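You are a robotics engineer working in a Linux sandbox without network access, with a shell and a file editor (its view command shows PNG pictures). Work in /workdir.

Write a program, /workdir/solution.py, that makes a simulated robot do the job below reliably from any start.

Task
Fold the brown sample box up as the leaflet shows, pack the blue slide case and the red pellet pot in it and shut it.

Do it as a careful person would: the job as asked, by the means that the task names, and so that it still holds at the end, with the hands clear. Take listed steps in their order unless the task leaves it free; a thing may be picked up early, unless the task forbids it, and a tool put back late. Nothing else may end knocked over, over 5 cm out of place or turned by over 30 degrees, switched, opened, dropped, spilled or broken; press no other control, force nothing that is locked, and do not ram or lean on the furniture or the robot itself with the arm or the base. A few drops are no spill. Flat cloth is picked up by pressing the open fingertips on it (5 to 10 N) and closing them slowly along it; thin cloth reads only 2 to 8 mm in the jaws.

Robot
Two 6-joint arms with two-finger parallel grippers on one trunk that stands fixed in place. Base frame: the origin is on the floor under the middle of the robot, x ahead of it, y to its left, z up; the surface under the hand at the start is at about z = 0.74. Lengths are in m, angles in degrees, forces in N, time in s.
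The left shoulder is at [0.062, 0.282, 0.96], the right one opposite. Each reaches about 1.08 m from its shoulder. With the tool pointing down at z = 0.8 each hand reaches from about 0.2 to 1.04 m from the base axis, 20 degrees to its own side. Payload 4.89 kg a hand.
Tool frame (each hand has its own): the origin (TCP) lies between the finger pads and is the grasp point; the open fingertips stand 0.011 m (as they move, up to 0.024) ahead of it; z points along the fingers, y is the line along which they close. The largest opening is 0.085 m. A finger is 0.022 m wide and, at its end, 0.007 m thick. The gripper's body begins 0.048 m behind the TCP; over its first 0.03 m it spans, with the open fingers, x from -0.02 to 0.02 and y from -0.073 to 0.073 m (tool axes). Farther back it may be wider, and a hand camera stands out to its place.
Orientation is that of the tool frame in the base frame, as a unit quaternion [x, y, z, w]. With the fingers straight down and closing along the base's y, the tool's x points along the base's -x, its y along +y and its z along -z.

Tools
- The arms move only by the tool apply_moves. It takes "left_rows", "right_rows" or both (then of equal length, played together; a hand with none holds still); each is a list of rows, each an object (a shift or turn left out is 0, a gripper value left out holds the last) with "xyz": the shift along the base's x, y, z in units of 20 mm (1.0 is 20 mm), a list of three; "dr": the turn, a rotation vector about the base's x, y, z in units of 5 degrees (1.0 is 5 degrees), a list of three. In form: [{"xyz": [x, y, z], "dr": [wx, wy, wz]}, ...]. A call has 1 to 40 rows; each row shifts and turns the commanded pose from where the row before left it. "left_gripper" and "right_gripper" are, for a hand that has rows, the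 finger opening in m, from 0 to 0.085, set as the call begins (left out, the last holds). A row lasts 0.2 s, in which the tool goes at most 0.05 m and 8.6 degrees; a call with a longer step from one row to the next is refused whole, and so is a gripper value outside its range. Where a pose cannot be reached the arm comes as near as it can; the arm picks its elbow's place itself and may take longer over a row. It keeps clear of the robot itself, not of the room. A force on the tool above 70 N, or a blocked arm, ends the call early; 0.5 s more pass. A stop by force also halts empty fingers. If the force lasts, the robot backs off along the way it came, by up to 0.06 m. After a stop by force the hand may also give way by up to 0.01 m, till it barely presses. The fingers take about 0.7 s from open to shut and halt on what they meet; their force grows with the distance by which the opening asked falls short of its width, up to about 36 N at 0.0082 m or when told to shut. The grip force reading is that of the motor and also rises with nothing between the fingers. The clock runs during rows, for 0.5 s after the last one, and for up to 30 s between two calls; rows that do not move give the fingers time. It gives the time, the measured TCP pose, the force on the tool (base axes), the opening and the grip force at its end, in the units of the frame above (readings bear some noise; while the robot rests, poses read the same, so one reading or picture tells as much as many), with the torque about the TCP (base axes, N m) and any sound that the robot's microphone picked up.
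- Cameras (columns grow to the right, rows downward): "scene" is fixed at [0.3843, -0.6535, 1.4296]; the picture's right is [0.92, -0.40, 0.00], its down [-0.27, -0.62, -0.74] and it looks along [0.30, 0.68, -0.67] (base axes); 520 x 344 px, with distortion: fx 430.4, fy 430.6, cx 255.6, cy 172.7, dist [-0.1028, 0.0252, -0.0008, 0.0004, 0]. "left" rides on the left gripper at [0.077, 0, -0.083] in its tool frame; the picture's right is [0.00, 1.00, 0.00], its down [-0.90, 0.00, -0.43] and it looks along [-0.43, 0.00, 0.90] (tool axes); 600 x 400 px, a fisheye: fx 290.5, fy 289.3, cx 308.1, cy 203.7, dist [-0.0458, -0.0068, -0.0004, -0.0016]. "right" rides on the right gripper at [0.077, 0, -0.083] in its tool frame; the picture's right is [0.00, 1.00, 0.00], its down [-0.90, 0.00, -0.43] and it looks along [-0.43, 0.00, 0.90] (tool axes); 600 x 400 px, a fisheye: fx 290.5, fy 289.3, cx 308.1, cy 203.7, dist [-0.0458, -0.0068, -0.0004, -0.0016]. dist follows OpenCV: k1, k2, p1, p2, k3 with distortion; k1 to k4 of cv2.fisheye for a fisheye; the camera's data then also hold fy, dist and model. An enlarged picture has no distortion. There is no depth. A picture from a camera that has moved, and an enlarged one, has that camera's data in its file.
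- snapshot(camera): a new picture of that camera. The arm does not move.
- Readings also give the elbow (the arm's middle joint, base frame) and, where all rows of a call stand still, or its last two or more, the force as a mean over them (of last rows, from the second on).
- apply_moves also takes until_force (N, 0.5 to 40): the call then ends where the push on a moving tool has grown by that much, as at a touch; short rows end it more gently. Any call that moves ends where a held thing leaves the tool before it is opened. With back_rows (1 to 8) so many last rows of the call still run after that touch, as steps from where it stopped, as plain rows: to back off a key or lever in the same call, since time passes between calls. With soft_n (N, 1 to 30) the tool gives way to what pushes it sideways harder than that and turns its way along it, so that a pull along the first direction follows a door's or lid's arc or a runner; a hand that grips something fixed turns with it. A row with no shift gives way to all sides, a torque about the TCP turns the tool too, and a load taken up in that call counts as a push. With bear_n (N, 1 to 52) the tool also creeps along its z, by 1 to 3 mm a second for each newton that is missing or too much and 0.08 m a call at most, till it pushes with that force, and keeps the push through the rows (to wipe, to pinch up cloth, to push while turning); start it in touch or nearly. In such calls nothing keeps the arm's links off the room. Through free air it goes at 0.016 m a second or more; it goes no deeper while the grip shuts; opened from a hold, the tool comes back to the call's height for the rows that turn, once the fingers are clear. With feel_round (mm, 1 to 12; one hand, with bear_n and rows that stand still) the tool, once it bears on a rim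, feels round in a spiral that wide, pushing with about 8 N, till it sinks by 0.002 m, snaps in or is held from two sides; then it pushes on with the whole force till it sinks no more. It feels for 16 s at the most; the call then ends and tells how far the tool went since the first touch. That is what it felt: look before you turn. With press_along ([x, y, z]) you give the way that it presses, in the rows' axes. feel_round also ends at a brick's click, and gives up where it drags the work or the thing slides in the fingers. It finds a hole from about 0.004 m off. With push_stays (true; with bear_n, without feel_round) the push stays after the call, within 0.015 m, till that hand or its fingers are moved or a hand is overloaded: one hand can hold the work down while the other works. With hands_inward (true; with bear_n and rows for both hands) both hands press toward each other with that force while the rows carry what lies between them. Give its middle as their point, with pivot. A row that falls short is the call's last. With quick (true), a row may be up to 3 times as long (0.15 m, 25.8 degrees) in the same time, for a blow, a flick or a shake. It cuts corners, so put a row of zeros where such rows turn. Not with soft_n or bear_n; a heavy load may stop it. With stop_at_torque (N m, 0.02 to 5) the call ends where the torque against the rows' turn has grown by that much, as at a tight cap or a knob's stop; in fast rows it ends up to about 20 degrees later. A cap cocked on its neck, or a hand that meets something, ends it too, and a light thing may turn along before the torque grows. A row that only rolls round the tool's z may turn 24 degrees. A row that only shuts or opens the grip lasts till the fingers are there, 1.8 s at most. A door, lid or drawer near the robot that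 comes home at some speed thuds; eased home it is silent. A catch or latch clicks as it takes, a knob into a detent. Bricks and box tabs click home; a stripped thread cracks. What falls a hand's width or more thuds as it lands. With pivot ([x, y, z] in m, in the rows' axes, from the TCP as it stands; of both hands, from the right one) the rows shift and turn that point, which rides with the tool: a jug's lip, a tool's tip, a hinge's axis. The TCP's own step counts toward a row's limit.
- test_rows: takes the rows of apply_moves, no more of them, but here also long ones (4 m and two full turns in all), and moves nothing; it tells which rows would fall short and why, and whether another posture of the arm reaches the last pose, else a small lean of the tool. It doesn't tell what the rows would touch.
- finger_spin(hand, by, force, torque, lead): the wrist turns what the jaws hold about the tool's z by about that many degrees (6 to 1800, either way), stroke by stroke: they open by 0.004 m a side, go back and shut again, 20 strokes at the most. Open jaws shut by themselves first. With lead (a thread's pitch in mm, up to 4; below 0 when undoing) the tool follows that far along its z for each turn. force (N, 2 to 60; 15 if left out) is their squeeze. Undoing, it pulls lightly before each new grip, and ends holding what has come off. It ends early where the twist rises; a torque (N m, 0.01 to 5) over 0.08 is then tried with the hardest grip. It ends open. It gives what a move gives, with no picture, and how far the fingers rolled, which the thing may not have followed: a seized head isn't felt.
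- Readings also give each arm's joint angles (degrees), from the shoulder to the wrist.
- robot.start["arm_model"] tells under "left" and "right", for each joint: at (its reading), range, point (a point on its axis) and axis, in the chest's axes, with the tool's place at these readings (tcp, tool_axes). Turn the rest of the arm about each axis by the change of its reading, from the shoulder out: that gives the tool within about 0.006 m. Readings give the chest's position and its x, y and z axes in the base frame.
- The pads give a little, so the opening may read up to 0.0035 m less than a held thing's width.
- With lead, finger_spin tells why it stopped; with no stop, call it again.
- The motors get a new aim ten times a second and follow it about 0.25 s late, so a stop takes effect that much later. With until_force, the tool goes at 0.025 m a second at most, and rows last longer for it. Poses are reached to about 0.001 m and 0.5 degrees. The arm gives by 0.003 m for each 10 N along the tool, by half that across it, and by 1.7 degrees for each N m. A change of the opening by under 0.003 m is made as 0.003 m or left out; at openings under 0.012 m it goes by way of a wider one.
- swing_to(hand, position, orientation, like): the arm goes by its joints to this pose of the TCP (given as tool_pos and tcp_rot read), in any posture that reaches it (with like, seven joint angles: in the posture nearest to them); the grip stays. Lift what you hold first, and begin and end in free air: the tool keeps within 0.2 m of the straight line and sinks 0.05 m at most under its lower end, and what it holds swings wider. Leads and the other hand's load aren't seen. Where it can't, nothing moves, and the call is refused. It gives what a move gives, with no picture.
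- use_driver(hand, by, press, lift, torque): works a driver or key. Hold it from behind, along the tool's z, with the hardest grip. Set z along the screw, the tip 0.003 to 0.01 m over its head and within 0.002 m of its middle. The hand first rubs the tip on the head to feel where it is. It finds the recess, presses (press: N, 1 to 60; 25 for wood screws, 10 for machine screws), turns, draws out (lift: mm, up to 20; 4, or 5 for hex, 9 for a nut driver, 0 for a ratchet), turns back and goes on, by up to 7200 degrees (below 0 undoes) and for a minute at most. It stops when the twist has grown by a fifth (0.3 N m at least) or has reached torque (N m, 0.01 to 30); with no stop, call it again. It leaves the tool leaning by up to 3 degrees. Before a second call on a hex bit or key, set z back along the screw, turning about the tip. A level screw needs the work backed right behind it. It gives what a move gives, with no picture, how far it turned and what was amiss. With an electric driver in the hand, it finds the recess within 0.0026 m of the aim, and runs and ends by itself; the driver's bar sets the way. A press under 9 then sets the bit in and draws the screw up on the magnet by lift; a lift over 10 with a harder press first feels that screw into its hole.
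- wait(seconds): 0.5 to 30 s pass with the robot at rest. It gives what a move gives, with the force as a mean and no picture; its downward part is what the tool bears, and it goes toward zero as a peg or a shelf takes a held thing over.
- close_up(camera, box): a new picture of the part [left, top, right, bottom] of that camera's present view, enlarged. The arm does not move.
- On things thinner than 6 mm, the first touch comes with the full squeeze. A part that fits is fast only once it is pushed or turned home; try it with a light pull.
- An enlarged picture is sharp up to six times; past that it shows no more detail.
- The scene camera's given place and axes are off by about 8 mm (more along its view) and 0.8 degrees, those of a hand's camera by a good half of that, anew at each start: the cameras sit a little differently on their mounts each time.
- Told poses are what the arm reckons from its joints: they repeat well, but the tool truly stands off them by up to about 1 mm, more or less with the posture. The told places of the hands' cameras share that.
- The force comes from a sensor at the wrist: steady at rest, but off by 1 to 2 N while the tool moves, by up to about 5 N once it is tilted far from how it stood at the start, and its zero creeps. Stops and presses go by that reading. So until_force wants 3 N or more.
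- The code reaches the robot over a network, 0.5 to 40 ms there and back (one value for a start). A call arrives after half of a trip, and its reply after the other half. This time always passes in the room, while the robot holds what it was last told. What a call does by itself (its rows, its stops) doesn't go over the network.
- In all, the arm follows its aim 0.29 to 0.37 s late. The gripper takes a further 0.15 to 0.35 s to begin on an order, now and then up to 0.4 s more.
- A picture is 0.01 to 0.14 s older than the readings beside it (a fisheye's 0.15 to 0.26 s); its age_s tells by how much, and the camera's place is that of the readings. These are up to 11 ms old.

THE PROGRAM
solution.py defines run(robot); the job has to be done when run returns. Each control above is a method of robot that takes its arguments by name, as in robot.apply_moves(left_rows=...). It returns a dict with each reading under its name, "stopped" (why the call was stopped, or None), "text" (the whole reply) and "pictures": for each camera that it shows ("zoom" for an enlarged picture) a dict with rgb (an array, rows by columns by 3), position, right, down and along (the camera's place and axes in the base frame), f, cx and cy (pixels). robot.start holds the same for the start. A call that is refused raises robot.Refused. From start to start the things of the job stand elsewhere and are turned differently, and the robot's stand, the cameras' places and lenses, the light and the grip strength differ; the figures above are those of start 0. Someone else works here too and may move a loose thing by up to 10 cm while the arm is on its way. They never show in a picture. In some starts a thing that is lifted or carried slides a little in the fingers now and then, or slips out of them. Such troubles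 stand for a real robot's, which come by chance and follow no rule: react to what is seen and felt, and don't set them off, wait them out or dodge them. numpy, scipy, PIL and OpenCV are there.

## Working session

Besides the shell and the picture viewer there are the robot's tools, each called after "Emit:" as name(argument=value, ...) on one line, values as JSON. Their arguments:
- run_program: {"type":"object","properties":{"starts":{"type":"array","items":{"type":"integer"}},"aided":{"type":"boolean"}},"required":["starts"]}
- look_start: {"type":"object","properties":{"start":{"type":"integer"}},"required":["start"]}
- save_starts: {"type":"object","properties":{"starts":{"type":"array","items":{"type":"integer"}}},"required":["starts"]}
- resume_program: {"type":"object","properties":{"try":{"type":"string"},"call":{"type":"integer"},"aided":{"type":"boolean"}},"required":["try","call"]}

Start 0 reads:
time_s: 0.0
left_tool_pos: [0.7075, 0.2929, 0.9942]
left_tcp_rot: [0.0, 1.0, -0.001, -0.001]
left_wrist_force: [0.0, 0.0, 0.0]
left_ft_torque: [0.0, 0.0, 0.0]
left_gripper_width: 0.0853
left_gripper_force: 0.1
left_joint angles: [-0.7, 23.7, 0.0, 83.0, 106.5, 89.9, -0.7]
left_elbow: [0.231, 0.4149, 1.349]
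right_tool_pos: [0.5004, -0.2528, 1.0795]
right_tcp_rot: [0.0, 1.0, 0.0, 0.001]
right_wrist_force: [0.0, 0.0, 0.0]
right_ft_torque: [0.0, 0.0, 0.0]
right_gripper_width: 0.0853
right_gripper_force: 0.1
right_joint angles: [4.3, -4.8, 0.0, 103.9, 99.2, 90.0, 4.3]
right_elbow: [0.024, -0.4161, 1.3839]
chest position: [-0.0, -0.0, 0.96]
chest axes: [[1.0, -0.0004, 0.0], [0.0004, 1.0, 0.0], [0.0, 0.0, 1.0]]
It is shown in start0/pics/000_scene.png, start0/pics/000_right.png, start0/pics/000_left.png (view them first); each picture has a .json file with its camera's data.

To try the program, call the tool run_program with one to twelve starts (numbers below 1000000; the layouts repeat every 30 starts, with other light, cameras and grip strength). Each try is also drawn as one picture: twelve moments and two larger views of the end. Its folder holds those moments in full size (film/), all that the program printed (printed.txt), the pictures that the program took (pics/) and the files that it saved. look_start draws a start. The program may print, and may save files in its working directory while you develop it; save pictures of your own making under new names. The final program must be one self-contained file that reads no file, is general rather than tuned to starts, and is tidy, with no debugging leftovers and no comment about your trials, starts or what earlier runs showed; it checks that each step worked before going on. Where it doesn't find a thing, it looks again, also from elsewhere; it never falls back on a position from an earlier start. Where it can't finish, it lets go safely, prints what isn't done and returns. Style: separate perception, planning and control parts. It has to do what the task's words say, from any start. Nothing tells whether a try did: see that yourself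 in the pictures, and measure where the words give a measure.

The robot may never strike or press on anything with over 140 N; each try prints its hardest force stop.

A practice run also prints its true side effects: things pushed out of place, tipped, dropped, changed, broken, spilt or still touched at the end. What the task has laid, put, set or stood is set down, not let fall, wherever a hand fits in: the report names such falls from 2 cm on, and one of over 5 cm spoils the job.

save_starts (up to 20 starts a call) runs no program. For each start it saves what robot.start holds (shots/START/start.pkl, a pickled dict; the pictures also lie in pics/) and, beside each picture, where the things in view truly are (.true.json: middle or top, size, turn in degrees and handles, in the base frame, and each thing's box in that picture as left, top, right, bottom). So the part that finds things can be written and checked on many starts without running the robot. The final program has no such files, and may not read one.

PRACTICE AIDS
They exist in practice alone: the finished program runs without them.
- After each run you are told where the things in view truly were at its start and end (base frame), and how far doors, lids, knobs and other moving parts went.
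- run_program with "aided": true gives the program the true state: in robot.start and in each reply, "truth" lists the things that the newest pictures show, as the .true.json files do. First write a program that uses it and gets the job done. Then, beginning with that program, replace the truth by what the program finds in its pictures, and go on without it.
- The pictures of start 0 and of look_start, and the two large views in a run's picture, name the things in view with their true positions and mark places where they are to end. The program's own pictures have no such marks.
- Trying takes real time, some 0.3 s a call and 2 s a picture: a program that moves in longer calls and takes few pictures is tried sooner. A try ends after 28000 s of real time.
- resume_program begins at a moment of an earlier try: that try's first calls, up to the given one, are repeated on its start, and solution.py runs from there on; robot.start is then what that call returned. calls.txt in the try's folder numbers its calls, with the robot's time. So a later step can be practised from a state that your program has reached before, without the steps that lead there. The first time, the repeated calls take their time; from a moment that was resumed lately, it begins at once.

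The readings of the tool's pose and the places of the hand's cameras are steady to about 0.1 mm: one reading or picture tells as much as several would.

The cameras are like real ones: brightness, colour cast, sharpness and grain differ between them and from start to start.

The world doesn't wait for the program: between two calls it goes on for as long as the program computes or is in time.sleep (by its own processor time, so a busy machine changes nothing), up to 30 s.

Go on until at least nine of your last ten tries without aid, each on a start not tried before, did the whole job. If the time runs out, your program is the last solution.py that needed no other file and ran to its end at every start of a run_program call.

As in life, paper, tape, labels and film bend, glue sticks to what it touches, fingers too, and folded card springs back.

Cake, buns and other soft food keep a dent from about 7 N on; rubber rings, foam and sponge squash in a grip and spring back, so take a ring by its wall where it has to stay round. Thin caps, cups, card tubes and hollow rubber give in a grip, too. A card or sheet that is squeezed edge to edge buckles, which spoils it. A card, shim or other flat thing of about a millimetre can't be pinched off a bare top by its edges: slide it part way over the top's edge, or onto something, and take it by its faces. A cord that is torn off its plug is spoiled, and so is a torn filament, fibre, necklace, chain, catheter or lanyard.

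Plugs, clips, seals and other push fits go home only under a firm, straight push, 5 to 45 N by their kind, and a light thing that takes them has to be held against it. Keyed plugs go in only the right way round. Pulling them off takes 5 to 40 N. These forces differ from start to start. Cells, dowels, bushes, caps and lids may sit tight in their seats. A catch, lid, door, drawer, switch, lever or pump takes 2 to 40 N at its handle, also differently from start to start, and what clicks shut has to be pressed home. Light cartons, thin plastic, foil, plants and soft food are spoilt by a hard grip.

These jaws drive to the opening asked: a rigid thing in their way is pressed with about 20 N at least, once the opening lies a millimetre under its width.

```bash
cd /workdir; ls -laR . | head -60; nproc; free -g; python3 -c "import cv2, numpy, scipy; print(cv2.__version__, numpy.__version__, scipy.__version__)"; pip list 2>/dev/null
```

```text
.:
total 16
drwxr-xr-x  4 agent agent 4096 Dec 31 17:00 .
drwxr-xr-x 22 root  root  4096 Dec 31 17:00 ..
drwxr-xr-x  2 agent agent 4096 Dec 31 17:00 pics
drwxr-xr-x  3 agent agent 4096 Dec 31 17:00 start0

./pics:
total 8
drwxr-xr-x 2 agent agent 4096 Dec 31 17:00 .
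drwxr-xr-x 4 agent agent 4096 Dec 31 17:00 ..

./start0:
total 12
drwxr-xr-x 3 agent agent 4096 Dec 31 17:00 .
drwxr-xr-x 4 agent agent 4096 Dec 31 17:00 ..
drwxr-xr-x 2 agent agent 4096 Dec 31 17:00 pics

./start0/pics:
total 984
drwxr-xr-x 2 agent agent   4096 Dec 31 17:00 .
drwxr-xr-x 3 agent agent   4096 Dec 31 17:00 ..
-rw-r--r-- 1 agent agent    272 Jan  1  1970 000_left.json
-rw-r--r-- 1 agent agent 382915 Jan  1  1970 000_left.png
-rw-r--r-- 1 agent agent    274 Jan  1  1970 000_right.json
-rw-r--r-- 1 agent agent 297360 Jan  1  1970 000_right.png
-rw-r--r-- 1 agent agent    275 Jan  1  1970 000_scene.json
-rw-r--r-- 1 agent agent 300844 Jan  1  1970 000_scene.png
2
               total        used        free      shared  buff/cache   available
Mem:               3           0           3           0           0           3
Swap:              0           0           0
4.12.0 2.3.5 1.16.1
```

View /workdir/start0/pics/000_scene.png

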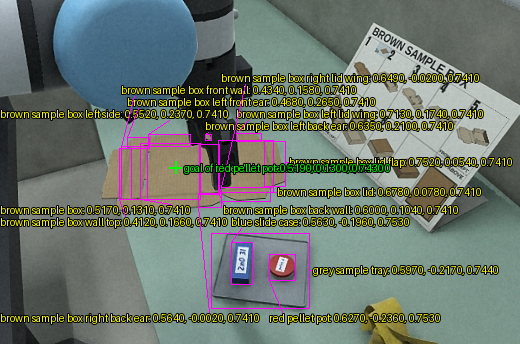

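View /workdir/start0/pics/000_left.png

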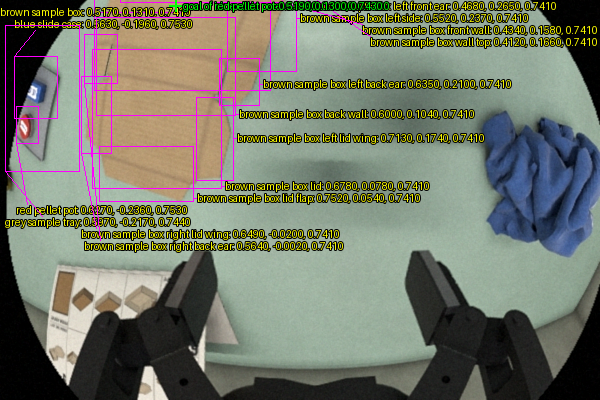

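View /workdir/start0/pics/000_right.png

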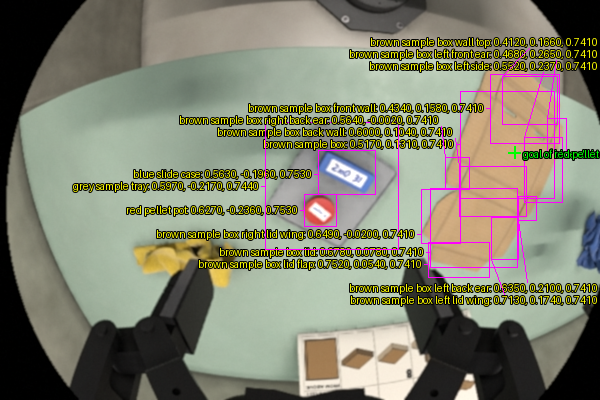

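Emit:
save_starts(starts=[0,1,2,3,4,5,6,7,8,9,10,11,12,13,14,15,16,17,18,19])

```text
shots/0: start.pkl, pics/000_scene.true.json, pics/000_right.true.json, pics/000_left.true.json
shots/1: start.pkl, pics/000_scene.true.json, pics/000_right.true.json, pics/000_left.true.json
shots/2: start.pkl, pics/000_scene.true.json, pics/000_right.true.json, pics/000_left.true.json
shots/3: start.pkl, pics/000_scene.true.json, pics/000_right.true.json, pics/000_left.true.json
shots/4: start.pkl, pics/000_scene.true.json, pics/000_right.true.json, pics/000_left.true.json
shots/5: start.pkl, pics/000_scene.true.json, pics/000_right.true.json, pics/000_left.true.json
shots/6: start.pkl, pics/000_scene.true.json, pics/000_right.true.json, pics/000_left.true.json
shots/7: start.pkl, pics/000_scene.true.json, pics/000_right.true.json, pics/000_left.true.json
shots/8: start.pkl, pics/000_scene.true.json, pics/000_right.true.json, pics/000_left.true.json
shots/9: start.pkl, pics/000_scene.true.json, pics/000_right.true.json, pics/000_left.true.json
shots/10: start.pkl, pics/000_scene.true.json, pics/000_right.true.json, pics/000_left.true.json
shots/11: start.pkl, pics/000_scene.true.json, pics/000_right.true.json, pics/000_left.true.json
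shots/12: start.pkl, pics/000_scene.true.json, pics/000_right.true.json, pics/000_left.true.json
shots/13: start.pkl, pics/000_scene.true.json, pics/000_right.true.json, pics/000_left.true.json
shots/14: start.pkl, pics/000_scene.true.json, pics/000_right.true.json, pics/000_left.true.json
shots/15: start.pkl, pics/000_scene.true.json, pics/000_right.true.json, pics/000_left.true.json
shots/16: start.pkl, pics/000_scene.true.json, pics/000_right.true.json, pics/000_left.true.json
shots/17: start.pkl, pics/000_scene.true.json, pics/000_right.true.json, pics/000_left.true.json
shots/18: start.pkl, pics/000_scene.true.json, pics/000_right.true.json, pics/000_left.true.json
shots/19: start.pkl, pics/000_scene.true.json, pics/000_right.true.json, pics/000_left.true.json
```

```bash
cd /workdir; cat start0/pics/*.json; echo; ls -R shots | head -40
```

```text
{"position": [0.6303, 0.2931, 1.0778], "right": [0.0006, 1.0, -0.0015], "down": [0.904, 0.0001, 0.4276], "along": [0.4276, -0.0016, -0.904], "f": 290.5, "cx": 308.1, "cy": 203.7, "fy": 289.3, "dist": [-0.0458, -0.0068, -0.0004, -0.0016], "model": "fisheye", "age_s": 0.25}{"position": [0.4247, -0.2525, 1.162], "right": [0.0003, 1.0, 0.0006], "down": [0.9025, -0.0006, 0.4308], "along": [0.4308, 0.0005, -0.9025], "f": 290.5, "cx": 308.1, "cy": 203.7, "fy": 289.3, "dist": [-0.0458, -0.0068, -0.0004, -0.0016], "model": "fisheye", "age_s": 0.214}{"position": [0.3843, -0.6535, 1.4296], "right": [0.9152, -0.4031, 0.0], "down": [-0.2717, -0.6168, -0.7387], "along": [0.2978, 0.676, -0.674], "f": 430.4, "cx": 255.6, "cy": 172.7, "fy": 430.6, "dist": [-0.1028, 0.0252, -0.0008, 0.0004, 0], "model": "radial", "age_s": 0.09}
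shots:
0
1
10
11
12
13
14
15
16
17
18
19
2
3
4
5
6
7
8
9

shots/0:
pics
start.pkl

shots/0/pics:
000_left.json
000_left.png
000_left.true.json
000_right.json
000_right.png
000_right.true.json
000_scene.json
000_scene.png
000_scene.true.json

shots/1:
pics
start.pkl
```

```bash
cd /workdir; cat shots/0/pics/000_scene.true.json; echo; python3 -c "
import pickle
d=pickle.load(open('shots/0/start.pkl','rb'))
for k,v in d.items():
    if k=='pictures':
        for c,p in v.items():
            print(c,{a:(b.shape if a=='rgb' else b) for a,b in p.items()})
    else: print(k,':',v)
"
```

```text
{"time_s": 0.0, "things": [{"name": "brown sample box", "centre": [0.517, 0.131, 0.741], "size": [0.183, 0.133, 0.003], "yaw": -108.0, "tilt": 0, "foot_top_z": [0.74, 0.743], "box": [140, 143, 200, 199]}, {"name": "blue slide case", "centre": [0.563, -0.196, 0.753], "size": [0.084, 0.032, 0.018], "yaw": 62.0, "tilt": 0, "foot_top_z": [0.744, 0.762], "box": [231, 242, 252, 284]}, {"name": "brown sample box inside", "top": [0.519, 0.13, 0.743], "size": [0.156, 0.096], "yaw": -108.0}, {"name": "red pellet pot", "centre": [0.627, -0.236, 0.753], "size": [0.049, 0.049, 0.018], "yaw": 48.0, "tilt": 0, "foot_top_z": [0.744, 0.762], "box": [269, 254, 295, 280]}, {"name": "brown sample box left back ear", "centre": [0.635, 0.21, 0.741], "handles": [[0.648, 0.197, 0.741]], "moves": "turns", "axis": [-0.31, -0.95, 0.0], "pivot": [0.613, 0.218, 0.741], "now": 0.0, "shut_open": [90.0, 0.0], "box": [205, 134, 211, 140]}, {"name": "brown sample box left lid wing", "centre": [0.713, 0.174, 0.741], "handles": [[0.724, 0.181, 0.741]], "moves": "turns", "axis": [0.95, -0.31, 0.0], "pivot": [0.705, 0.161, 0.741], "now": 0.0, "shut_open": [90.0, 0.0], "box": [236, 133, 261, 141]}, {"name": "brown sample box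 left side", "centre": [0.552, 0.237, 0.741], "moves": "turns", "axis": [0.95, -0.31, 0.0], "pivot": [0.546, 0.218, 0.741], "now": 0.0, "shut_open": [90.0, 0.0], "box": [148, 134, 190, 146]}, {"name": "brown sample box lid", "centre": [0.678, 0.078, 0.741], "moves": "turns", "axis": [-0.31, -0.95, 0.0], "pivot": [0.62, 0.097, 0.741], "now": -0.0, "shut_open": [90.0, 0.0], "box": [218, 140, 273, 192]}, {"name": "brown sample box back wall", "centre": [0.6, 0.104, 0.741], "moves": "turns", "axis": [-0.31, -0.95, 0.0], "pivot": [0.581, 0.11, 0.741], "now": -0.0, "shut_open": [90.0, 0.0], "box": [199, 144, 219, 194]}, {"name": "brown sample box left front ear", "centre": [0.468, 0.265, 0.741], "handles": [[0.447, 0.263, 0.741]], "moves": "turns", "axis": [0.31, 0.95, 0.0], "pivot": [0.493, 0.258, 0.741], "now": -0.0, "shut_open": [90.0, 0.0], "box": [127, 137, 149, 148]}, {"name": "brown sample box lid flap", "centre": [0.752, 0.054, 0.741], "handles": [[0.76, 0.051, 0.741]], "moves": "turns", "axis": [-0.31, -0.95, 0.0], "pivot": [0.736, 0.059, 0.741], "now": 0.0, "shut_open": [90.0, 0.0], "box": [264, 141, 285, 186]}, {"name": "grey sample tray", "centre": [0.597, -0.217, 0.744], "size": [0.15, 0.17, 0.008], "yaw": 58.0, "tilt": 0, "foot_top_z": [0.74, 0.748], "box": [211, 233, 309, 308]}, {"name": "brown sample box front wall", "centre": [0.434, 0.158, 0.741], "moves": "turns", "axis": [0.31, 0.95, 0.0], "pivot": [0.454, 0.152, 0.741], "now": -0.0, "shut_open": [90.0, 0.0], "box": [121, 146, 147, 199]}, {"name": "brown sample box right lid wing", "centre": [0.649, -0.02, 0.741], "handles": [[0.654, -0.032, 0.741]], "moves": "turns", "axis": [-0.95, 0.31, 0.0], "pivot": [0.651, -0.005, 0.741], "now": 0.0, "shut_open": [90.0, 0.0], "box": [221, 187, 270, 201]}, {"name": "brown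 sample box wall top", "centre": [0.412, 0.166, 0.741], "moves": "turns", "axis": [0.31, 0.95, 0.0], "pivot": [0.415, 0.165, 0.741], "now": -0.0, "shut_open": [90.0, 0.0], "box": [119, 148, 131, 199]}, {"name": "brown sample box right back ear", "centre": [0.564, -0.002, 0.741], "handles": [[0.582, -0.004, 0.741]], "moves": "turns", "axis": [-0.31, -0.95, 0.0], "pivot": [0.542, 0.004, 0.741], "now": 0.0, "shut_open": [90.0, 0.0], "box": [198, 193, 221, 207]}]}
stopped : None
text : time_s: 0.0
left_tool_pos: [0.7075, 0.2929, 0.9942]
left_tcp_rot: [0.0, 1.0, -0.001, -0.001]
left_wrist_force: [0.0, 0.0, 0.0]
left_ft_torque: [0.0, 0.0, 0.0]
left_gripper_width: 0.0853
left_gripper_force: 0.1
left_joint angles: [-0.7, 23.7, 0.0, 83.0, 106.5, 89.9, -0.7]
left_elbow: [0.231, 0.4149, 1.349]
right_tool_pos: [0.5004, -0.2528, 1.0795]
right_tcp_rot: [0.0, 1.0, 0.0, 0.001]
right_wrist_force: [0.0, 0.0, 0.0]
right_ft_torque: [0.0, 0.0, 0.0]
right_gripper_width: 0.0853
right_gripper_force: 0.1
right_joint angles: [4.3, -4.8, 0.0, 103.9, 99.2, 90.0, 4.3]
right_elbow: [0.024, -0.4161, 1.3839]
chest position: [-0.0, -0.0, 0.96]
chest axes: [[1.0, -0.0004, 0.0], [0.0004, 1.0, 0.0], [0.0, 0.0, 1.0]]
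time_s : 0.0
left_tool_pos : [0.7075, 0.2929, 0.9942]
left_tcp_rot : [0.0, 1.0, -0.001, -0.001]
left_wrist_force : [0.0, 0.0, 0.0]
left_ft_torque : [0.0, 0.0, 0.0]
left_gripper_width : 0.0853
left_gripper_force : 0.1
left_joint angles : [-0.7, 23.7, 0.0, 83.0, 106.5, 89.9, -0.7]
left_elbow : [0.231, 0.4149, 1.349]
right_tool_pos : [0.5004, -0.2528, 1.0795]
right_tcp_rot : [0.0, 1.0, 0.0, 0.001]
right_wrist_force : [0.0, 0.0, 0.0]
right_ft_torque : [0.0, 0.0, 0.0]
right_gripper_width : 0.0853
right_gripper_force : 0.1
right_joint angles : [4.3, -4.8, 0.0, 103.9, 99.2, 90.0, 4.3]
right_elbow : [0.024, -0.4161, 1.3839]
chest position : [-0.0, -0.0, 0.96]
chest axes : [[1.0, -0.0004, 0.0], [0.0004, 1.0, 0.0], [0.0, 0.0, 1.0]]
scene {'position': array([ 0.3843, -0.6535,  1.4296]), 'right': array([ 0.9152, -0.4031,  0.    ]), 'down': array([-0.2717, -0.6168, -0.7387]), 'along': array([ 0.2978,  0.676 , -0.674 ]), 'f': 430.4, 'cx': 255.6, 'cy': 172.7, 'fy': 430.6, 'dist': array([-0.1028,  0.0252, -0.0008,  0.0004,  0.    ]), 'model': 'radial', 'age_s': 0.09, 'rgb': (344, 520, 3)}
right {'position': array([ 0.4247, -0.2525,  1.162 ]), 'right': array([3.e-04, 1.e+00, 6.e-04]), 'down': array([ 9.025e-01, -6.000e-04,  4.308e-01]), 'along': array([ 4.308e-01,  5.000e-04, -9.025e-01]), 'f': 290.5, 'cx': 308.1, 'cy': 203.7, 'fy': 289.3, 'dist': array([-0.0458, -0.0068, -0.0004, -0.0016]), 'model': 'fisheye', 'age_s': 0.214, 'rgb': (400, 600, 3)}
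left {'position': array([0.6303, 0.2931, 1.0778]), 'right': array([ 6.0e-04,  1.0e+00, -1.5e-03]), 'down': array([9.040e-01, 1.000e-04, 4.276e-01]), 'along': array([ 0.4276, -0.0016, -0.904 ]), 'f': 290.5, 'cx': 308.1, 'cy': 203.7, 'fy': 289.3, 'dist': array([-0.0458, -0.0068, -0.0004, -0.0016]), 'model': 'fisheye', 'age_s': 0.25, 'rgb': (400, 600, 3)}
arm_model : {'left': {'at': [-0.68, 23.71, 0.0, 82.97, 106.53, 89.92, -0.7], 'range': [[-170.0, 170.0], [-95.0, 112.0], [0.0, 0.0], [2.0, 164.0], [-66.0, 273.0], [-170.0, 170.0], [-175.0, 175.0]], 'point': [[0.06, 0.42, 0.0], [0.0616, 0.282, 0.0], [0.0616, 0.282, 0.0], [0.231, 0.415, 0.3891], [0.6064, 0.4195, 0.2766], [0.6079, 0.2925, 0.2766], [0.7077, 0.2935, 0.1764]], 'axis': [[0.0, 0.0, -1.0], [-0.0118, 0.9999, 0.0], [0.0, 0.0, 0.0], [-0.0118, 0.9999, 0.0], [0.0118, -0.9999, 0.0], [0.9999, 0.0118, -0.0026], [0.0025, 0.0014, 1.0]], 'slides': [False, False, False, False, False, False, False], 'tcp': [0.7073, 0.2933, 0.0343], 'tool_axes': [[-1.0, 0.0004, 0.0025], [0.0004, 1.0, -0.0014], [-0.0025, -0.0014, -1.0]]}, 'right': {'at': [4.26, -4.78, 0.0, 103.9, 99.17, 89.96, 4.28], 'range': [[-170.0, 170.0], [-95.0, 112.0], [0.0, 0.0], [2.0, 164.0], [-66.0, 273.0], [-170.0, 170.0], [-175.0, 175.0]], 'point': [[0.06, -0.42, 0.0], [0.0497, -0.2824, 0.0], [0.0497, -0.2824, 0.0], [0.0241, -0.4157, 0.4235], [0.4101, -0.3869, 0.3614], [0.4007, -0.2602, 0.3614], [0.5005, -0.2527, 0.2615]], 'axis': [[0.0, 0.0, 1.0], [-0.0744, 0.9972, 0.0], [0.0, 0.0, 0.0], [-0.0744, 0.9972, 0.0], [0.0744, -0.9972, 0.0], [-0.9972, -0.0744, -0.001], [0.0009, 0.0007, -1.0]], 'slides': [False, False, False, False, False, False, False], 'tcp': [0.5006, -0.2526, 0.1194], 'tool_axes': [[-1.0, 0.0002, -0.0009], [0.0002, 1.0, 0.0007], [0.0009, 0.0007, -1.0]]}}
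```

```bash
cd /workdir; mkdir -p tmp; python3 -c "
import cv2, numpy as np
for c in ['scene','left','right']:
  for g in range(2):
    ims=[cv2.imread(f'shots/{i}/pics/000_{c}.png') for i in range(g*10,g*10+9)]
    rows=[np.hstack(ims[r*3:r*3+3]) for r in range(3)]
    cv2.imwrite(f'tmp/m_{c}{g}.png',np.vstack(rows))
"
```

```text
(no output)
```

View /workdir/tmp/m_scene0.png

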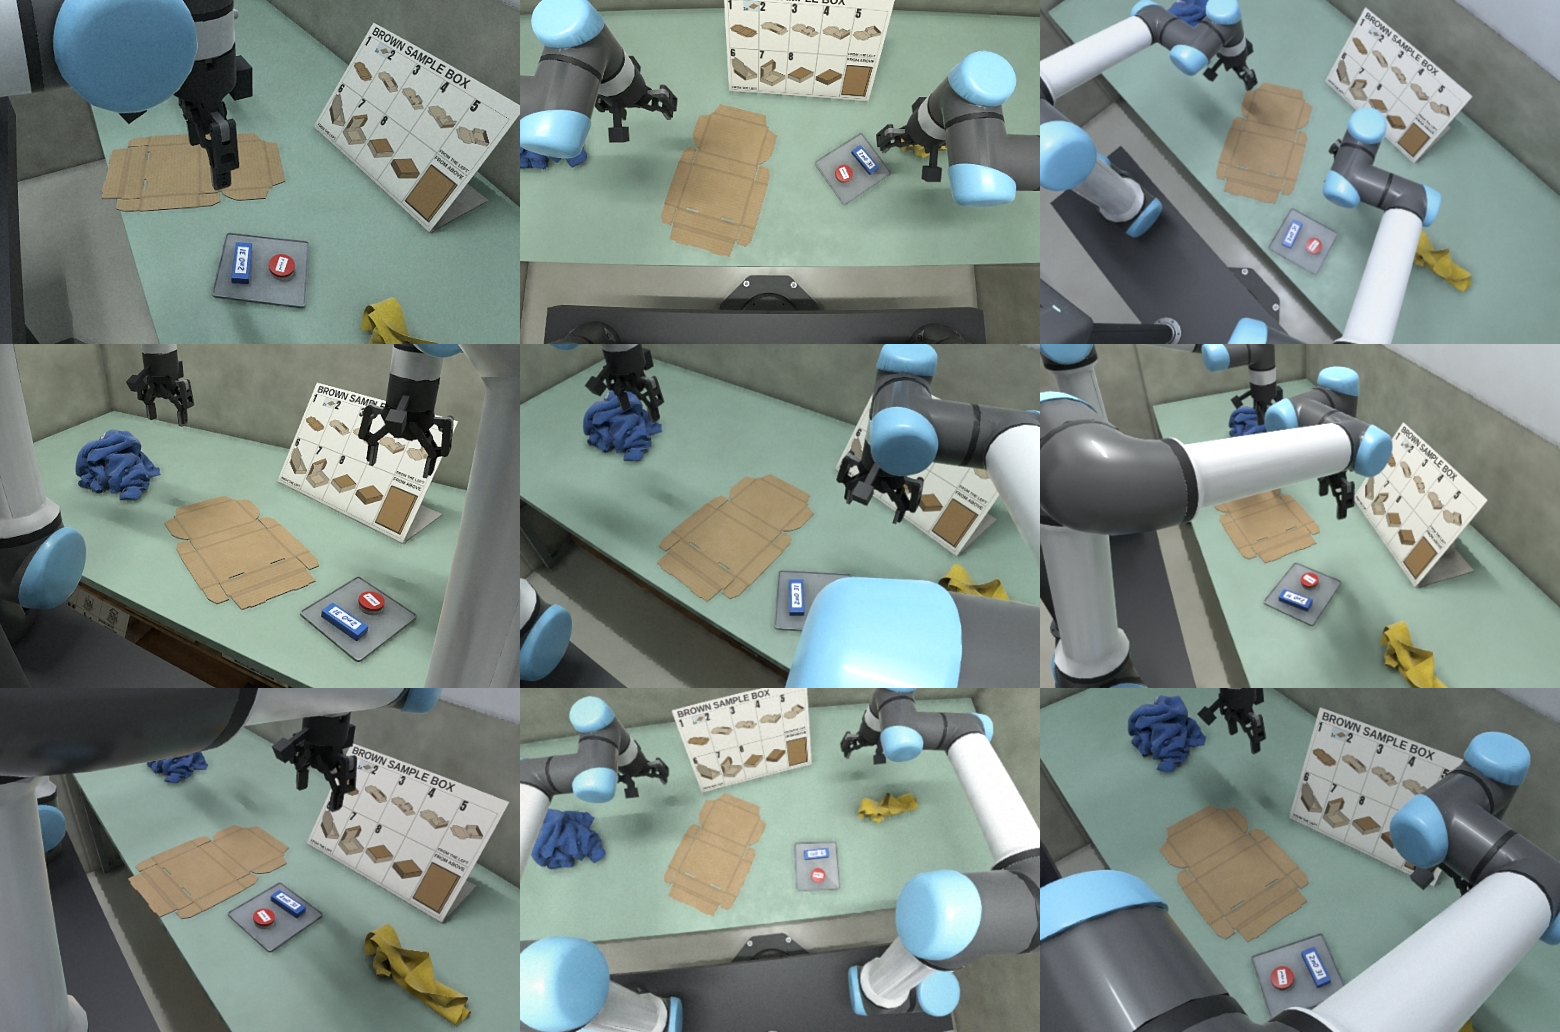

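```bash
cd /workdir; python3 -c "
import json,pickle
for i in range(20):
    T={}
    for c in ['scene','left','right']:
        for t in json.load(open(f'shots/{i}/pics/000_{c}.true.json'))['things']: T[t['name']]=t
    d=pickle.load(open(f'shots/{i}/start.pkl','rb'))
    print(i, 'L',d['text'].split('\n')[1][14:], 'R',d['text'].split('\n')[9][15:], d['pictures']['scene']['position'])
    for n in T:
        if 'size' in T[n]: print('    ',n,T[n].get('centre',T[n].get('top')),T[n]['size'],T[n]['yaw'])
    print('    ', [n.replace('brown sample box ','') for n in T if 'size' not in T[n]].__len__())
"
```

```text
0 L  [0.7075, 0.2929, 0.9942] R  [0.5004, -0.2528, 1.0795] [ 0.3843 -0.6535  1.4296]
     brown sample box [0.517, 0.131, 0.741] [0.183, 0.133, 0.003] -108.0
     blue slide case [0.563, -0.196, 0.753] [0.084, 0.032, 0.018] 62.0
     brown sample box inside [0.519, 0.13, 0.743] [0.156, 0.096] -108.0
     red pellet pot [0.627, -0.236, 0.753] [0.049, 0.049, 0.018] 48.0
     grey sample tray [0.597, -0.217, 0.744] [0.15, 0.17, 0.008] 58.0
     11
1 L  [0.5691, 0.2296, 1.0722] R  [0.5155, -0.295, 1.0289] [ 0.294  -0.0333  1.6998]
     brown sample box [0.472, 0.139, 0.741] [0.183, 0.133, 0.003] -105.0
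     blue slide case [0.569, -0.28, 0.753] [0.084, 0.032, 0.018] -143.0
     brown sample box inside [0.473, 0.139, 0.743] [0.156, 0.096] -105.0
     red pellet pot [0.528, -0.217, 0.753] [0.049, 0.049, 0.018] -157.0
     grey sample tray [0.548, -0.247, 0.744] [0.15, 0.17, 0.008] -147.0
     11
2 L  [0.5401, 0.3646, 1.0005] R  [0.5577, -0.0592, 1.009] [ 0.1992 -0.2332  2.0488]
     brown sample box [0.486, 0.233, 0.741] [0.183, 0.133, 0.003] -58.0
     blue slide case [0.373, -0.03, 0.753] [0.084, 0.032, 0.018] 21.0
     brown sample box inside [0.488, 0.234, 0.743] [0.156, 0.096] -58.0
     red pellet pot [0.394, -0.102, 0.753] [0.049, 0.049, 0.018] 7.0
     grey sample tray [0.384, -0.068, 0.744] [0.15, 0.17, 0.008] 17.0
     11
3 L  [0.579, 0.4358, 0.999] R  [0.5513, -0.1022, 1.0195] [-0.126  -0.2228  1.3264]
     brown sample box [0.517, 0.191, 0.741] [0.183, 0.133, 0.003] -31.0
     blue slide case [0.423, -0.081, 0.753] [0.084, 0.032, 0.018] 73.0
     brown sample box inside [0.517, 0.192, 0.743] [0.156, 0.096] -31.0
     red pellet pot [0.493, -0.109, 0.753] [0.049, 0.049, 0.018] 59.0
     grey sample tray [0.461, -0.096, 0.744] [0.15, 0.17, 0.008] 69.0
     11
4 L  [0.5696, 0.4616, 1.0497] R  [0.6203, -0.0677, 0.9992] [ 0.1    -0.1926  1.5324]
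     brown sample box [0.567, 0.259, 0.741] [0.183, 0.133, 0.003] -95.0
     blue slide case [0.517, 0.024, 0.753] [0.084, 0.032, 0.018] 33.0
     brown sample box inside [0.568, 0.259, 0.743] [0.156, 0.096] -95.0
     red pellet pot [0.553, -0.041, 0.753] [0.049, 0.049, 0.018] 19.0
     grey sample tray [0.536, -0.011, 0.744] [0.15, 0.17, 0.008] 29.0
     11
5 L  [0.5474, 0.344, 1.011] R  [0.5522, -0.0966, 1.0401] [ 0.1908 -0.7631  1.6188]
     brown sample box [0.502, 0.227, 0.741] [0.183, 0.133, 0.003] 6.0
     blue slide case [0.458, -0.103, 0.753] [0.084, 0.032, 0.018] 131.0
     brown sample box inside [0.501, 0.229, 0.743] [0.156, 0.096] 6.0
     red pellet pot [0.518, -0.057, 0.753] [0.049, 0.049, 0.018] 117.0
     grey sample tray [0.49, -0.078, 0.744] [0.15, 0.17, 0.008] 127.0
     11
6 L  [0.6594, 0.408, 1.0542] R  [0.5513, -0.1002, 1.0647] [ 0.1158 -0.5723  1.4062]
     brown sample box [0.419, 0.185, 0.741] [0.183, 0.133, 0.003] -84.0
     blue slide case [0.544, -0.048, 0.753] [0.084, 0.032, 0.018] -78.0
     brown sample box inside [0.42, 0.185, 0.743] [0.156, 0.096] -84.0
     red pellet pot [0.469, -0.058, 0.753] [0.049, 0.049, 0.018] -92.0
     grey sample tray [0.504, -0.053, 0.744] [0.15, 0.17, 0.008] -82.0
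     sample box leaflet [0.871, -0.062, 0.873] [0.42, 0.193, 0.265] -81.0
     10
7 L  [0.6933, 0.2638, 0.9948] R  [0.7176, -0.355, 0.9868] [ 0.2652 -0.0421  1.7379]
     brown sample box [0.494, 0.153, 0.741] [0.183, 0.133, 0.003] -120.0
     blue slide case [0.488, -0.215, 0.753] [0.084, 0.032, 0.018] -91.0
     brown sample box inside [0.496, 0.152, 0.743] [0.156, 0.096] -120.0
     red pellet pot [0.414, -0.209, 0.753] [0.049, 0.049, 0.018] -105.0
     grey sample tray [0.448, -0.212, 0.744] [0.15, 0.17, 0.008] -95.0
     sample box leaflet [0.896, -0.027, 0.873] [0.42, 0.193, 0.265] -81.0
     10
8 L  [0.6714, 0.2752, 0.9957] R  [0.702, -0.2735, 0.999] [ 0.2661 -0.4297  1.6044]
     brown sample box [0.522, 0.12, 0.741] [0.183, 0.133, 0.003] -1.0
     blue slide case [0.51, -0.177, 0.753] [0.084, 0.032, 0.018] -105.0
     brown sample box inside [0.522, 0.122, 0.743] [0.156, 0.096] -1.0
     red pellet pot [0.439, -0.152, 0.753] [0.049, 0.049, 0.018] -119.0
     grey sample tray [0.472, -0.163, 0.744] [0.15, 0.17, 0.008] -109.0
     sample box leaflet [0.893, 0.03, 0.873] [0.42, 0.193, 0.265] -72.0
     10
9 L  [0.5557, 0.3499, 1.0514] R  [0.6012, -0.1168, 1.0363] [0.4745 0.8452 1.3493]
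     brown sample box [0.458, 0.222, 0.741] [0.183, 0.133, 0.003] -122.0
     blue slide case [0.45, -0.053, 0.753] [0.084, 0.032, 0.018] 82.0
     brown sample box inside [0.46, 0.221, 0.743] [0.156, 0.096] -122.0
     red pellet pot [0.523, -0.068, 0.753] [0.049, 0.049, 0.018] 68.0
     grey sample tray [0.489, -0.061, 0.744] [0.15, 0.17, 0.008] 78.0
     11
10 L  [0.6759, 0.2785, 0.9816] R  [0.6402, -0.2548, 1.0492] [0.0873 0.5797 1.3389]
     brown sample box [0.519, 0.138, 0.741] [0.183, 0.133, 0.003] 160.0
     blue slide case [0.536, -0.27, 0.753] [0.084, 0.032, 0.018] 139.0
     brown sample box inside [0.518, 0.136, 0.743] [0.156, 0.096] 160.0
     red pellet pot [0.589, -0.217, 0.753] [0.049, 0.049, 0.018] 125.0
     grey sample tray [0.564, -0.241, 0.744] [0.15, 0.17, 0.008] 135.0
     sample box leaflet [0.875, -0.065, 0.873] [0.42, 0.193, 0.265] -82.0
     10
11 L  [0.5542, 0.082, 1.066] R  [0.4957, -0.3711, 1.0624] [0.2924 0.5242 1.4376]
     brown sample box [0.624, 0.006, 0.741] [0.183, 0.133, 0.003] -33.0
     blue slide case [0.634, -0.3, 0.753] [0.084, 0.032, 0.018] -127.0
     brown sample box inside [0.625, 0.008, 0.743] [0.156, 0.096] -33.0
     red pellet pot [0.578, -0.251, 0.753] [0.049, 0.049, 0.018] -141.0
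     grey sample tray [0.604, -0.274, 0.744] [0.15, 0.17, 0.008] -131.0
     11
12 L  [0.6088, 0.3423, 1.0357] R  [0.555, -0.0787, 1.0533] [-0.0524  0.6016  1.4047]
     brown sample box [0.442, 0.245, 0.741] [0.183, 0.133, 0.003] 18.0
     blue slide case [0.551, -0.086, 0.753] [0.084, 0.032, 0.018] 176.0
     brown sample box inside [0.441, 0.246, 0.743] [0.156, 0.096] 18.0
     red pellet pot [0.562, -0.012, 0.753] [0.049, 0.049, 0.018] 162.0
     grey sample tray [0.556, -0.047, 0.744] [0.15, 0.17, 0.008] 172.0
     sample box leaflet [0.872, 0.104, 0.873] [0.42, 0.193, 0.265] -72.0
     10
13 L  [0.5545, 0.2984, 1.0095] R  [0.7152, -0.2741, 1.005] [0.1855 0.3489 1.6013]
     brown sample box [0.471, 0.1, 0.741] [0.183, 0.133, 0.003] -80.0
     blue slide case [0.527, -0.121, 0.753] [0.084, 0.032, 0.018] 56.0
     brown sample box inside [0.473, 0.101, 0.743] [0.156, 0.096] -80.0
     red pellet pot [0.586, -0.168, 0.753] [0.049, 0.049, 0.018] 42.0
     grey sample tray [0.559, -0.146, 0.744] [0.15, 0.17, 0.008] 52.0
     sample box leaflet [0.906, -0.036, 0.873] [0.42, 0.193, 0.265] -75.0
     10
14 L  [0.5572, 0.0607, 1.0436] R  [0.5388, -0.4586, 1.079] [0.5234 0.6292 1.4275]
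     brown sample box [0.473, 0.018, 0.741] [0.183, 0.133, 0.003] -49.0
     blue slide case [0.508, -0.287, 0.753] [0.084, 0.032, 0.018] -61.0
     brown sample box inside [0.475, 0.019, 0.743] [0.156, 0.096] -49.0
     red pellet pot [0.441, -0.319, 0.753] [0.049, 0.049, 0.018] -75.0
     12
15 L  [0.5931, 0.2431, 1.0252] R  [0.6702, -0.4199, 0.9855] [ 0.2653 -0.119   1.7227]
     brown sample box [0.516, 0.09, 0.741] [0.183, 0.133, 0.003] -97.0
     blue slide case [0.561, -0.207, 0.753] [0.084, 0.032, 0.018] -31.0
     brown sample box inside [0.518, 0.09, 0.743] [0.156, 0.096] -97.0
     red pellet pot [0.518, -0.268, 0.753] [0.049, 0.049, 0.018] -45.0
     grey sample tray [0.538, -0.24, 0.744] [0.15, 0.17, 0.008] -35.0
     11
16 L  [0.614, 0.4309, 0.9924] R  [0.5453, -0.1289, 0.9982] [-0.0666 -0.6956  2.1115]
     brown sample box [0.541, 0.204, 0.742] [0.183, 0.133, 0.003] -152.0
     blue slide case [0.638, -0.095, 0.753] [0.084, 0.032, 0.018] 30.0
     brown sample box inside [0.542, 0.203, 0.743] [0.156, 0.096] -152.0
     red pellet pot [0.671, -0.162, 0.753] [0.049, 0.049, 0.018] 16.0
     grey sample tray [0.655, -0.131, 0.744] [0.15, 0.17, 0.008] 26.0
     11
17 L  [0.5196, 0.2092, 1.0664] R  [0.668, -0.2857, 1.0368] [0.2558 0.1463 1.7747]
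     brown sample box [0.512, 0.157, 0.741] [0.183, 0.133, 0.003] 15.0
     blue slide case [0.469, -0.132, 0.753] [0.084, 0.032, 0.018] 15.0
     brown sample box inside [0.511, 0.159, 0.743] [0.156, 0.096] 15.0
     red pellet pot [0.483, -0.206, 0.753] [0.049, 0.049, 0.018] 1.0
     sample box leaflet [0.902, -0.09, 0.873] [0.42, 0.193, 0.265] -83.0
     11
18 L  [0.5575, 0.2401, 1.0034] R  [0.6134, -0.2428, 1.041] [ 0.2183 -0.8497  1.0437]
     brown sample box [0.537, 0.103, 0.741] [0.183, 0.133, 0.003] -58.0
     blue slide case [0.623, -0.249, 0.753] [0.084, 0.032, 0.018] -161.0
     brown sample box inside [0.539, 0.104, 0.743] [0.156, 0.096] -58.0
     red pellet pot [0.604, -0.177, 0.753] [0.049, 0.049, 0.018] -175.0
     grey sample tray [0.613, -0.211, 0.744] [0.15, 0.17, 0.008] -165.0
     11
19 L  [0.6492, 0.3653, 1.0339] R  [0.525, -0.1957, 0.9944] [0.1919 0.0165 1.7898]
     brown sample box [0.552, 0.18, 0.741] [0.183, 0.133, 0.003] -82.0
     blue slide case [0.49, -0.125, 0.753] [0.084, 0.032, 0.018] -23.0
     brown sample box inside [0.554, 0.181, 0.743] [0.156, 0.096] -82.0
     red pellet pot [0.456, -0.192, 0.753] [0.049, 0.049, 0.018] -37.0
     grey sample tray [0.472, -0.16, 0.744] [0.15, 0.17, 0.008] -27.0
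     11
```

```bash
cd /workdir; cat > solution.py <<'EOF'
import numpy as np, cv2
from scipy.spatial.transform import Rotation as R
def save(p,name):
    cv2.imwrite(name, p['rgb'][:,:,::-1])
def run(robot):
    r=robot.close_up(camera='scene',box=[200,0,385,110])
    print(r.keys(), r['text'])
    print({k:(v.shape if k=='rgb' else v) for k,v in r['pictures']['zoom'].items()})
    for b in [[200,0,290,55],[290,0,380,55],[200,45,290,105],[290,45,380,105],[130,95,270,265],[150,95,270,175],[135,165,255,260]]:
        robot.close_up(camera='scene',box=b)
EOF
python3 -c "
import cv2, numpy as np
ims=[cv2.imread(f'shots/{i}/pics/000_scene.png') for i in [1,3,8,13]]
cv2.imwrite('tmp/a.png',cv2.resize(np.vstack([np.hstack(ims[:2]),np.hstack(ims[2:])]),None,fx=1.6,fy=1.6,interpolation=cv2.INTER_CUBIC))
"
```

```text
(no output)
```

Emit:
run_program(starts=[1], aided=true)

```text
start 1: the program ran to its end; ended at 0 s after 8 calls; force stops 0; side effects: none; picture: runs/002_start1/film.png
truly, at the start (base frame, m): brown sample box middle [0.472, 0.139, 0.741], turned -105.0 degrees; blue slide case middle [0.569, -0.28, 0.753], turned -143.0 degrees; brown sample box inside top [0.473, 0.139, 0.743], turned -105.0 degrees; red pellet pot middle [0.528, -0.217, 0.753], turned -157.0 degrees; grey sample tray middle [0.548, -0.247, 0.744], turned -147.0 degrees; brown sample box left back ear middle [0.584, 0.225, 0.741], turned to 0.0 degrees (shut 90.0, open 0.0); brown sample box left side middle [0.501, 0.247, 0.741], turned to 0.0 degrees (shut 90.0, open 0.0); brown sample box left lid wing middle [0.664, 0.193, 0.741], turned to 0.0 degrees (shut 90.0, open 0.0); yellow lens cloth middle [0.63, -0.482, 0.762], its own corners [[0.596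, -0.401, 0.741], [0.587, -0.474, 0.758], [0.646, -0.615, 0.741], [0.599, -0.498, 0.768]], 18% lying open; brown sample box back wall middle [0.556, 0.116, 0.741], turned to -0.0 degrees (shut 90.0, open 0.0); brown sample box lid middle [0.635, 0.095, 0.741], turned to -0.0 degrees (shut 90.0, open 0.0); brown sample box left front ear middle [0.415, 0.27, 0.741], turned to -0.0 degrees (shut 90.0, open 0.0); brown sample box front wall middle [0.387, 0.162, 0.741], turned to -0.0 degrees (shut 90.0, open 0.0); brown sample box lid flap middle [0.71, 0.075, 0.741], turned to 0.0 degrees (shut 90.0, open 0.0); brown sample box wall top middle [0.364, 0.168, 0.741], turned to -0.0 degrees (shut 90.0, open 0.0); brown sample box right back ear middle [0.526, 0.009, 0.741], turned to 0.0 degrees (shut 90.0, open 0.0)
truly, at the end (base frame, m): brown sample box middle [0.472, 0.139, 0.741], turned -105.0 degrees; blue slide case middle [0.569, -0.28, 0.753], turned -143.0 degrees; brown sample box inside top [0.473, 0.139, 0.743], turned -105.0 degrees; red pellet pot middle [0.528, -0.217, 0.753], turned -157.0 degrees; grey sample tray middle [0.548, -0.247, 0.744], turned -147.0 degrees; brown sample box left back ear middle [0.584, 0.225, 0.741], turned to 0.0 degrees (shut 90.0, open 0.0); brown sample box left side middle [0.501, 0.247, 0.741], turned to 0.0 degrees (shut 90.0, open 0.0); brown sample box left lid wing middle [0.664, 0.193, 0.741], turned to 0.0 degrees (shut 90.0, open 0.0); yellow lens cloth middle [0.63, -0.482, 0.762], its own corners [[0.596, -0.401, 0.741], [0.587, -0.474, 0.758], [0.646, -0.615, 0.741], [0.599, -0.498, 0.768]], 18% lying open; brown sample box back wall middle [0.556, 0.116, 0.741], turned to -0.0 degrees (shut 90.0, open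 0.0); brown sample box lid middle [0.635, 0.095, 0.741], turned to -0.0 degrees (shut 90.0, open 0.0); brown sample box left front ear middle [0.415, 0.27, 0.741], turned to -0.0 degrees (shut 90.0, open 0.0); brown sample box front wall middle [0.387, 0.162, 0.741], turned to -0.0 degrees (shut 90.0, open 0.0); brown sample box lid flap middle [0.71, 0.075, 0.741], turned to 0.0 degrees (shut 90.0, open 0.0); brown sample box wall top middle [0.364, 0.168, 0.741], turned to -0.0 degrees (shut 90.0, open 0.0); brown sample box right back ear middle [0.526, 0.009, 0.741], turned to 0.0 degrees (shut 90.0, open 0.0)
truly, parts that move: brown sample box left back ear turns from 90 (shut) to 0 (open) degrees: 0 at the start, 0 to 0 on the way, 0 at the end; brown sample box left side turns from 90 (shut) to 0 (open) degrees: 0 at the start, 0 to 0 on the way, 0 at the end; brown sample box left lid wing turns from 90 (shut) to 0 (open) degrees: 0 at the start, 0 to 0 on the way, 0 at the end; brown sample box back wall turns from 90 (shut) to 0 (open) degrees: -0 at the start, -0 to -0 on the way, -0 at the end; brown sample box lid turns from 90 (shut) to 0 (open) degrees: -0 at the start, -0 to -0 on the way, -0 at the end; brown sample box left front ear turns from 90 (shut) to 0 (open) degrees: -0 at the start, -0 to -0 on the way, -0 at the end; brown sample box front wall turns from 90 (shut) to 0 (open) degrees: -0 at the start, -0 to -0 on the way, -0 at the end; brown sample box lid flap turns from 90 (shut) to 0 (open) degrees: 0 at the start, 0 to 0 on the way, 0 at the end
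dict_keys(['stopped', 'text', '2.72 times; it has an f, cx and cy of its own', 'truth', 'pictures']) 2.72 times; it has an f, cx and cy of its own
{'position': array([ 0.294 , -0.0333,  1.6998]), 'right': array([ 0.0059, -1.    ,  0.    ]), 'down': array([-0.9688, -0.0057, -0.2477]), 'along': array([ 0.2477,  0.0015, -0.9688]), 'f': 950.2, 'cx': 155.3, 'cy': 502.1, 'age_s': 0.018, 'rgb': (347, 520, 3)}
```

```bash
cd /workdir; ls -R runs | head -60; cat runs/002_start1/calls.txt; python3 -c "
import cv2, numpy as np,glob
fs=sorted(glob.glob('runs/002_start1/pics/*zoom*.png'))
print(fs)
ims=[cv2.imread(f) for f in fs]
print([i.shape for i in ims])
a=[cv2.resize(i,(780,520)) for i in ims[1:5]]
cv2.imwrite('tmp/a.png',np.vstack([np.hstack(a[:2]),np.hstack(a[2:])]))
a=[cv2.resize(i,(780,520)) for i in ims[5:8]]
cv2.imwrite('tmp/b.png',np.vstack([np.hstack(a[:2]),np.hstack([a[2],a[2]])]))
"
```

```text
runs:
002_start1

runs/002_start1:
calls.txt
film
film.png
pics
printed.txt
solution.py

runs/002_start1/film:
00_0s.png
01_0s.png
02_0s.png
03_0s.png
04_0s.png
05_0s.png
06_0s.png
07_0s.png
08_0s.png
09_0s.png
10_0s.png
11_0s.png

runs/002_start1/pics:
000_left.json
000_left.png
000_right.json
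000_right.png
000_scene.json
000_scene.png
001_zoom.json
001_zoom.png
002_zoom.json
002_zoom.png
003_zoom.json
003_zoom.png
004_zoom.json
004_zoom.png
005_zoom.json
005_zoom.png
006_zoom.json
006_zoom.png
007_zoom.json
007_zoom.png
008_zoom.json
008_zoom.png
1 0.0 s close_up
2 0.0 s close_up
3 0.1 s close_up
4 0.1 s close_up
5 0.1 s close_up
6 0.1 s close_up
7 0.1 s close_up
8 0.1 s close_up
['runs/002_start1/pics/001_zoom.png', 'runs/002_start1/pics/002_zoom.png', 'runs/002_start1/pics/003_zoom.png', 'runs/002_start1/pics/004_zoom.png', 'runs/002_start1/pics/005_zoom.png', 'runs/002_start1/pics/006_zoom.png', 'runs/002_start1/pics/007_zoom.png', 'runs/002_start1/pics/008_zoom.png']
[(347, 520, 3), (347, 520, 3), (347, 520, 3), (347, 520, 3), (347, 520, 3), (347, 520, 3), (347, 520, 3), (347, 520, 3)]
```

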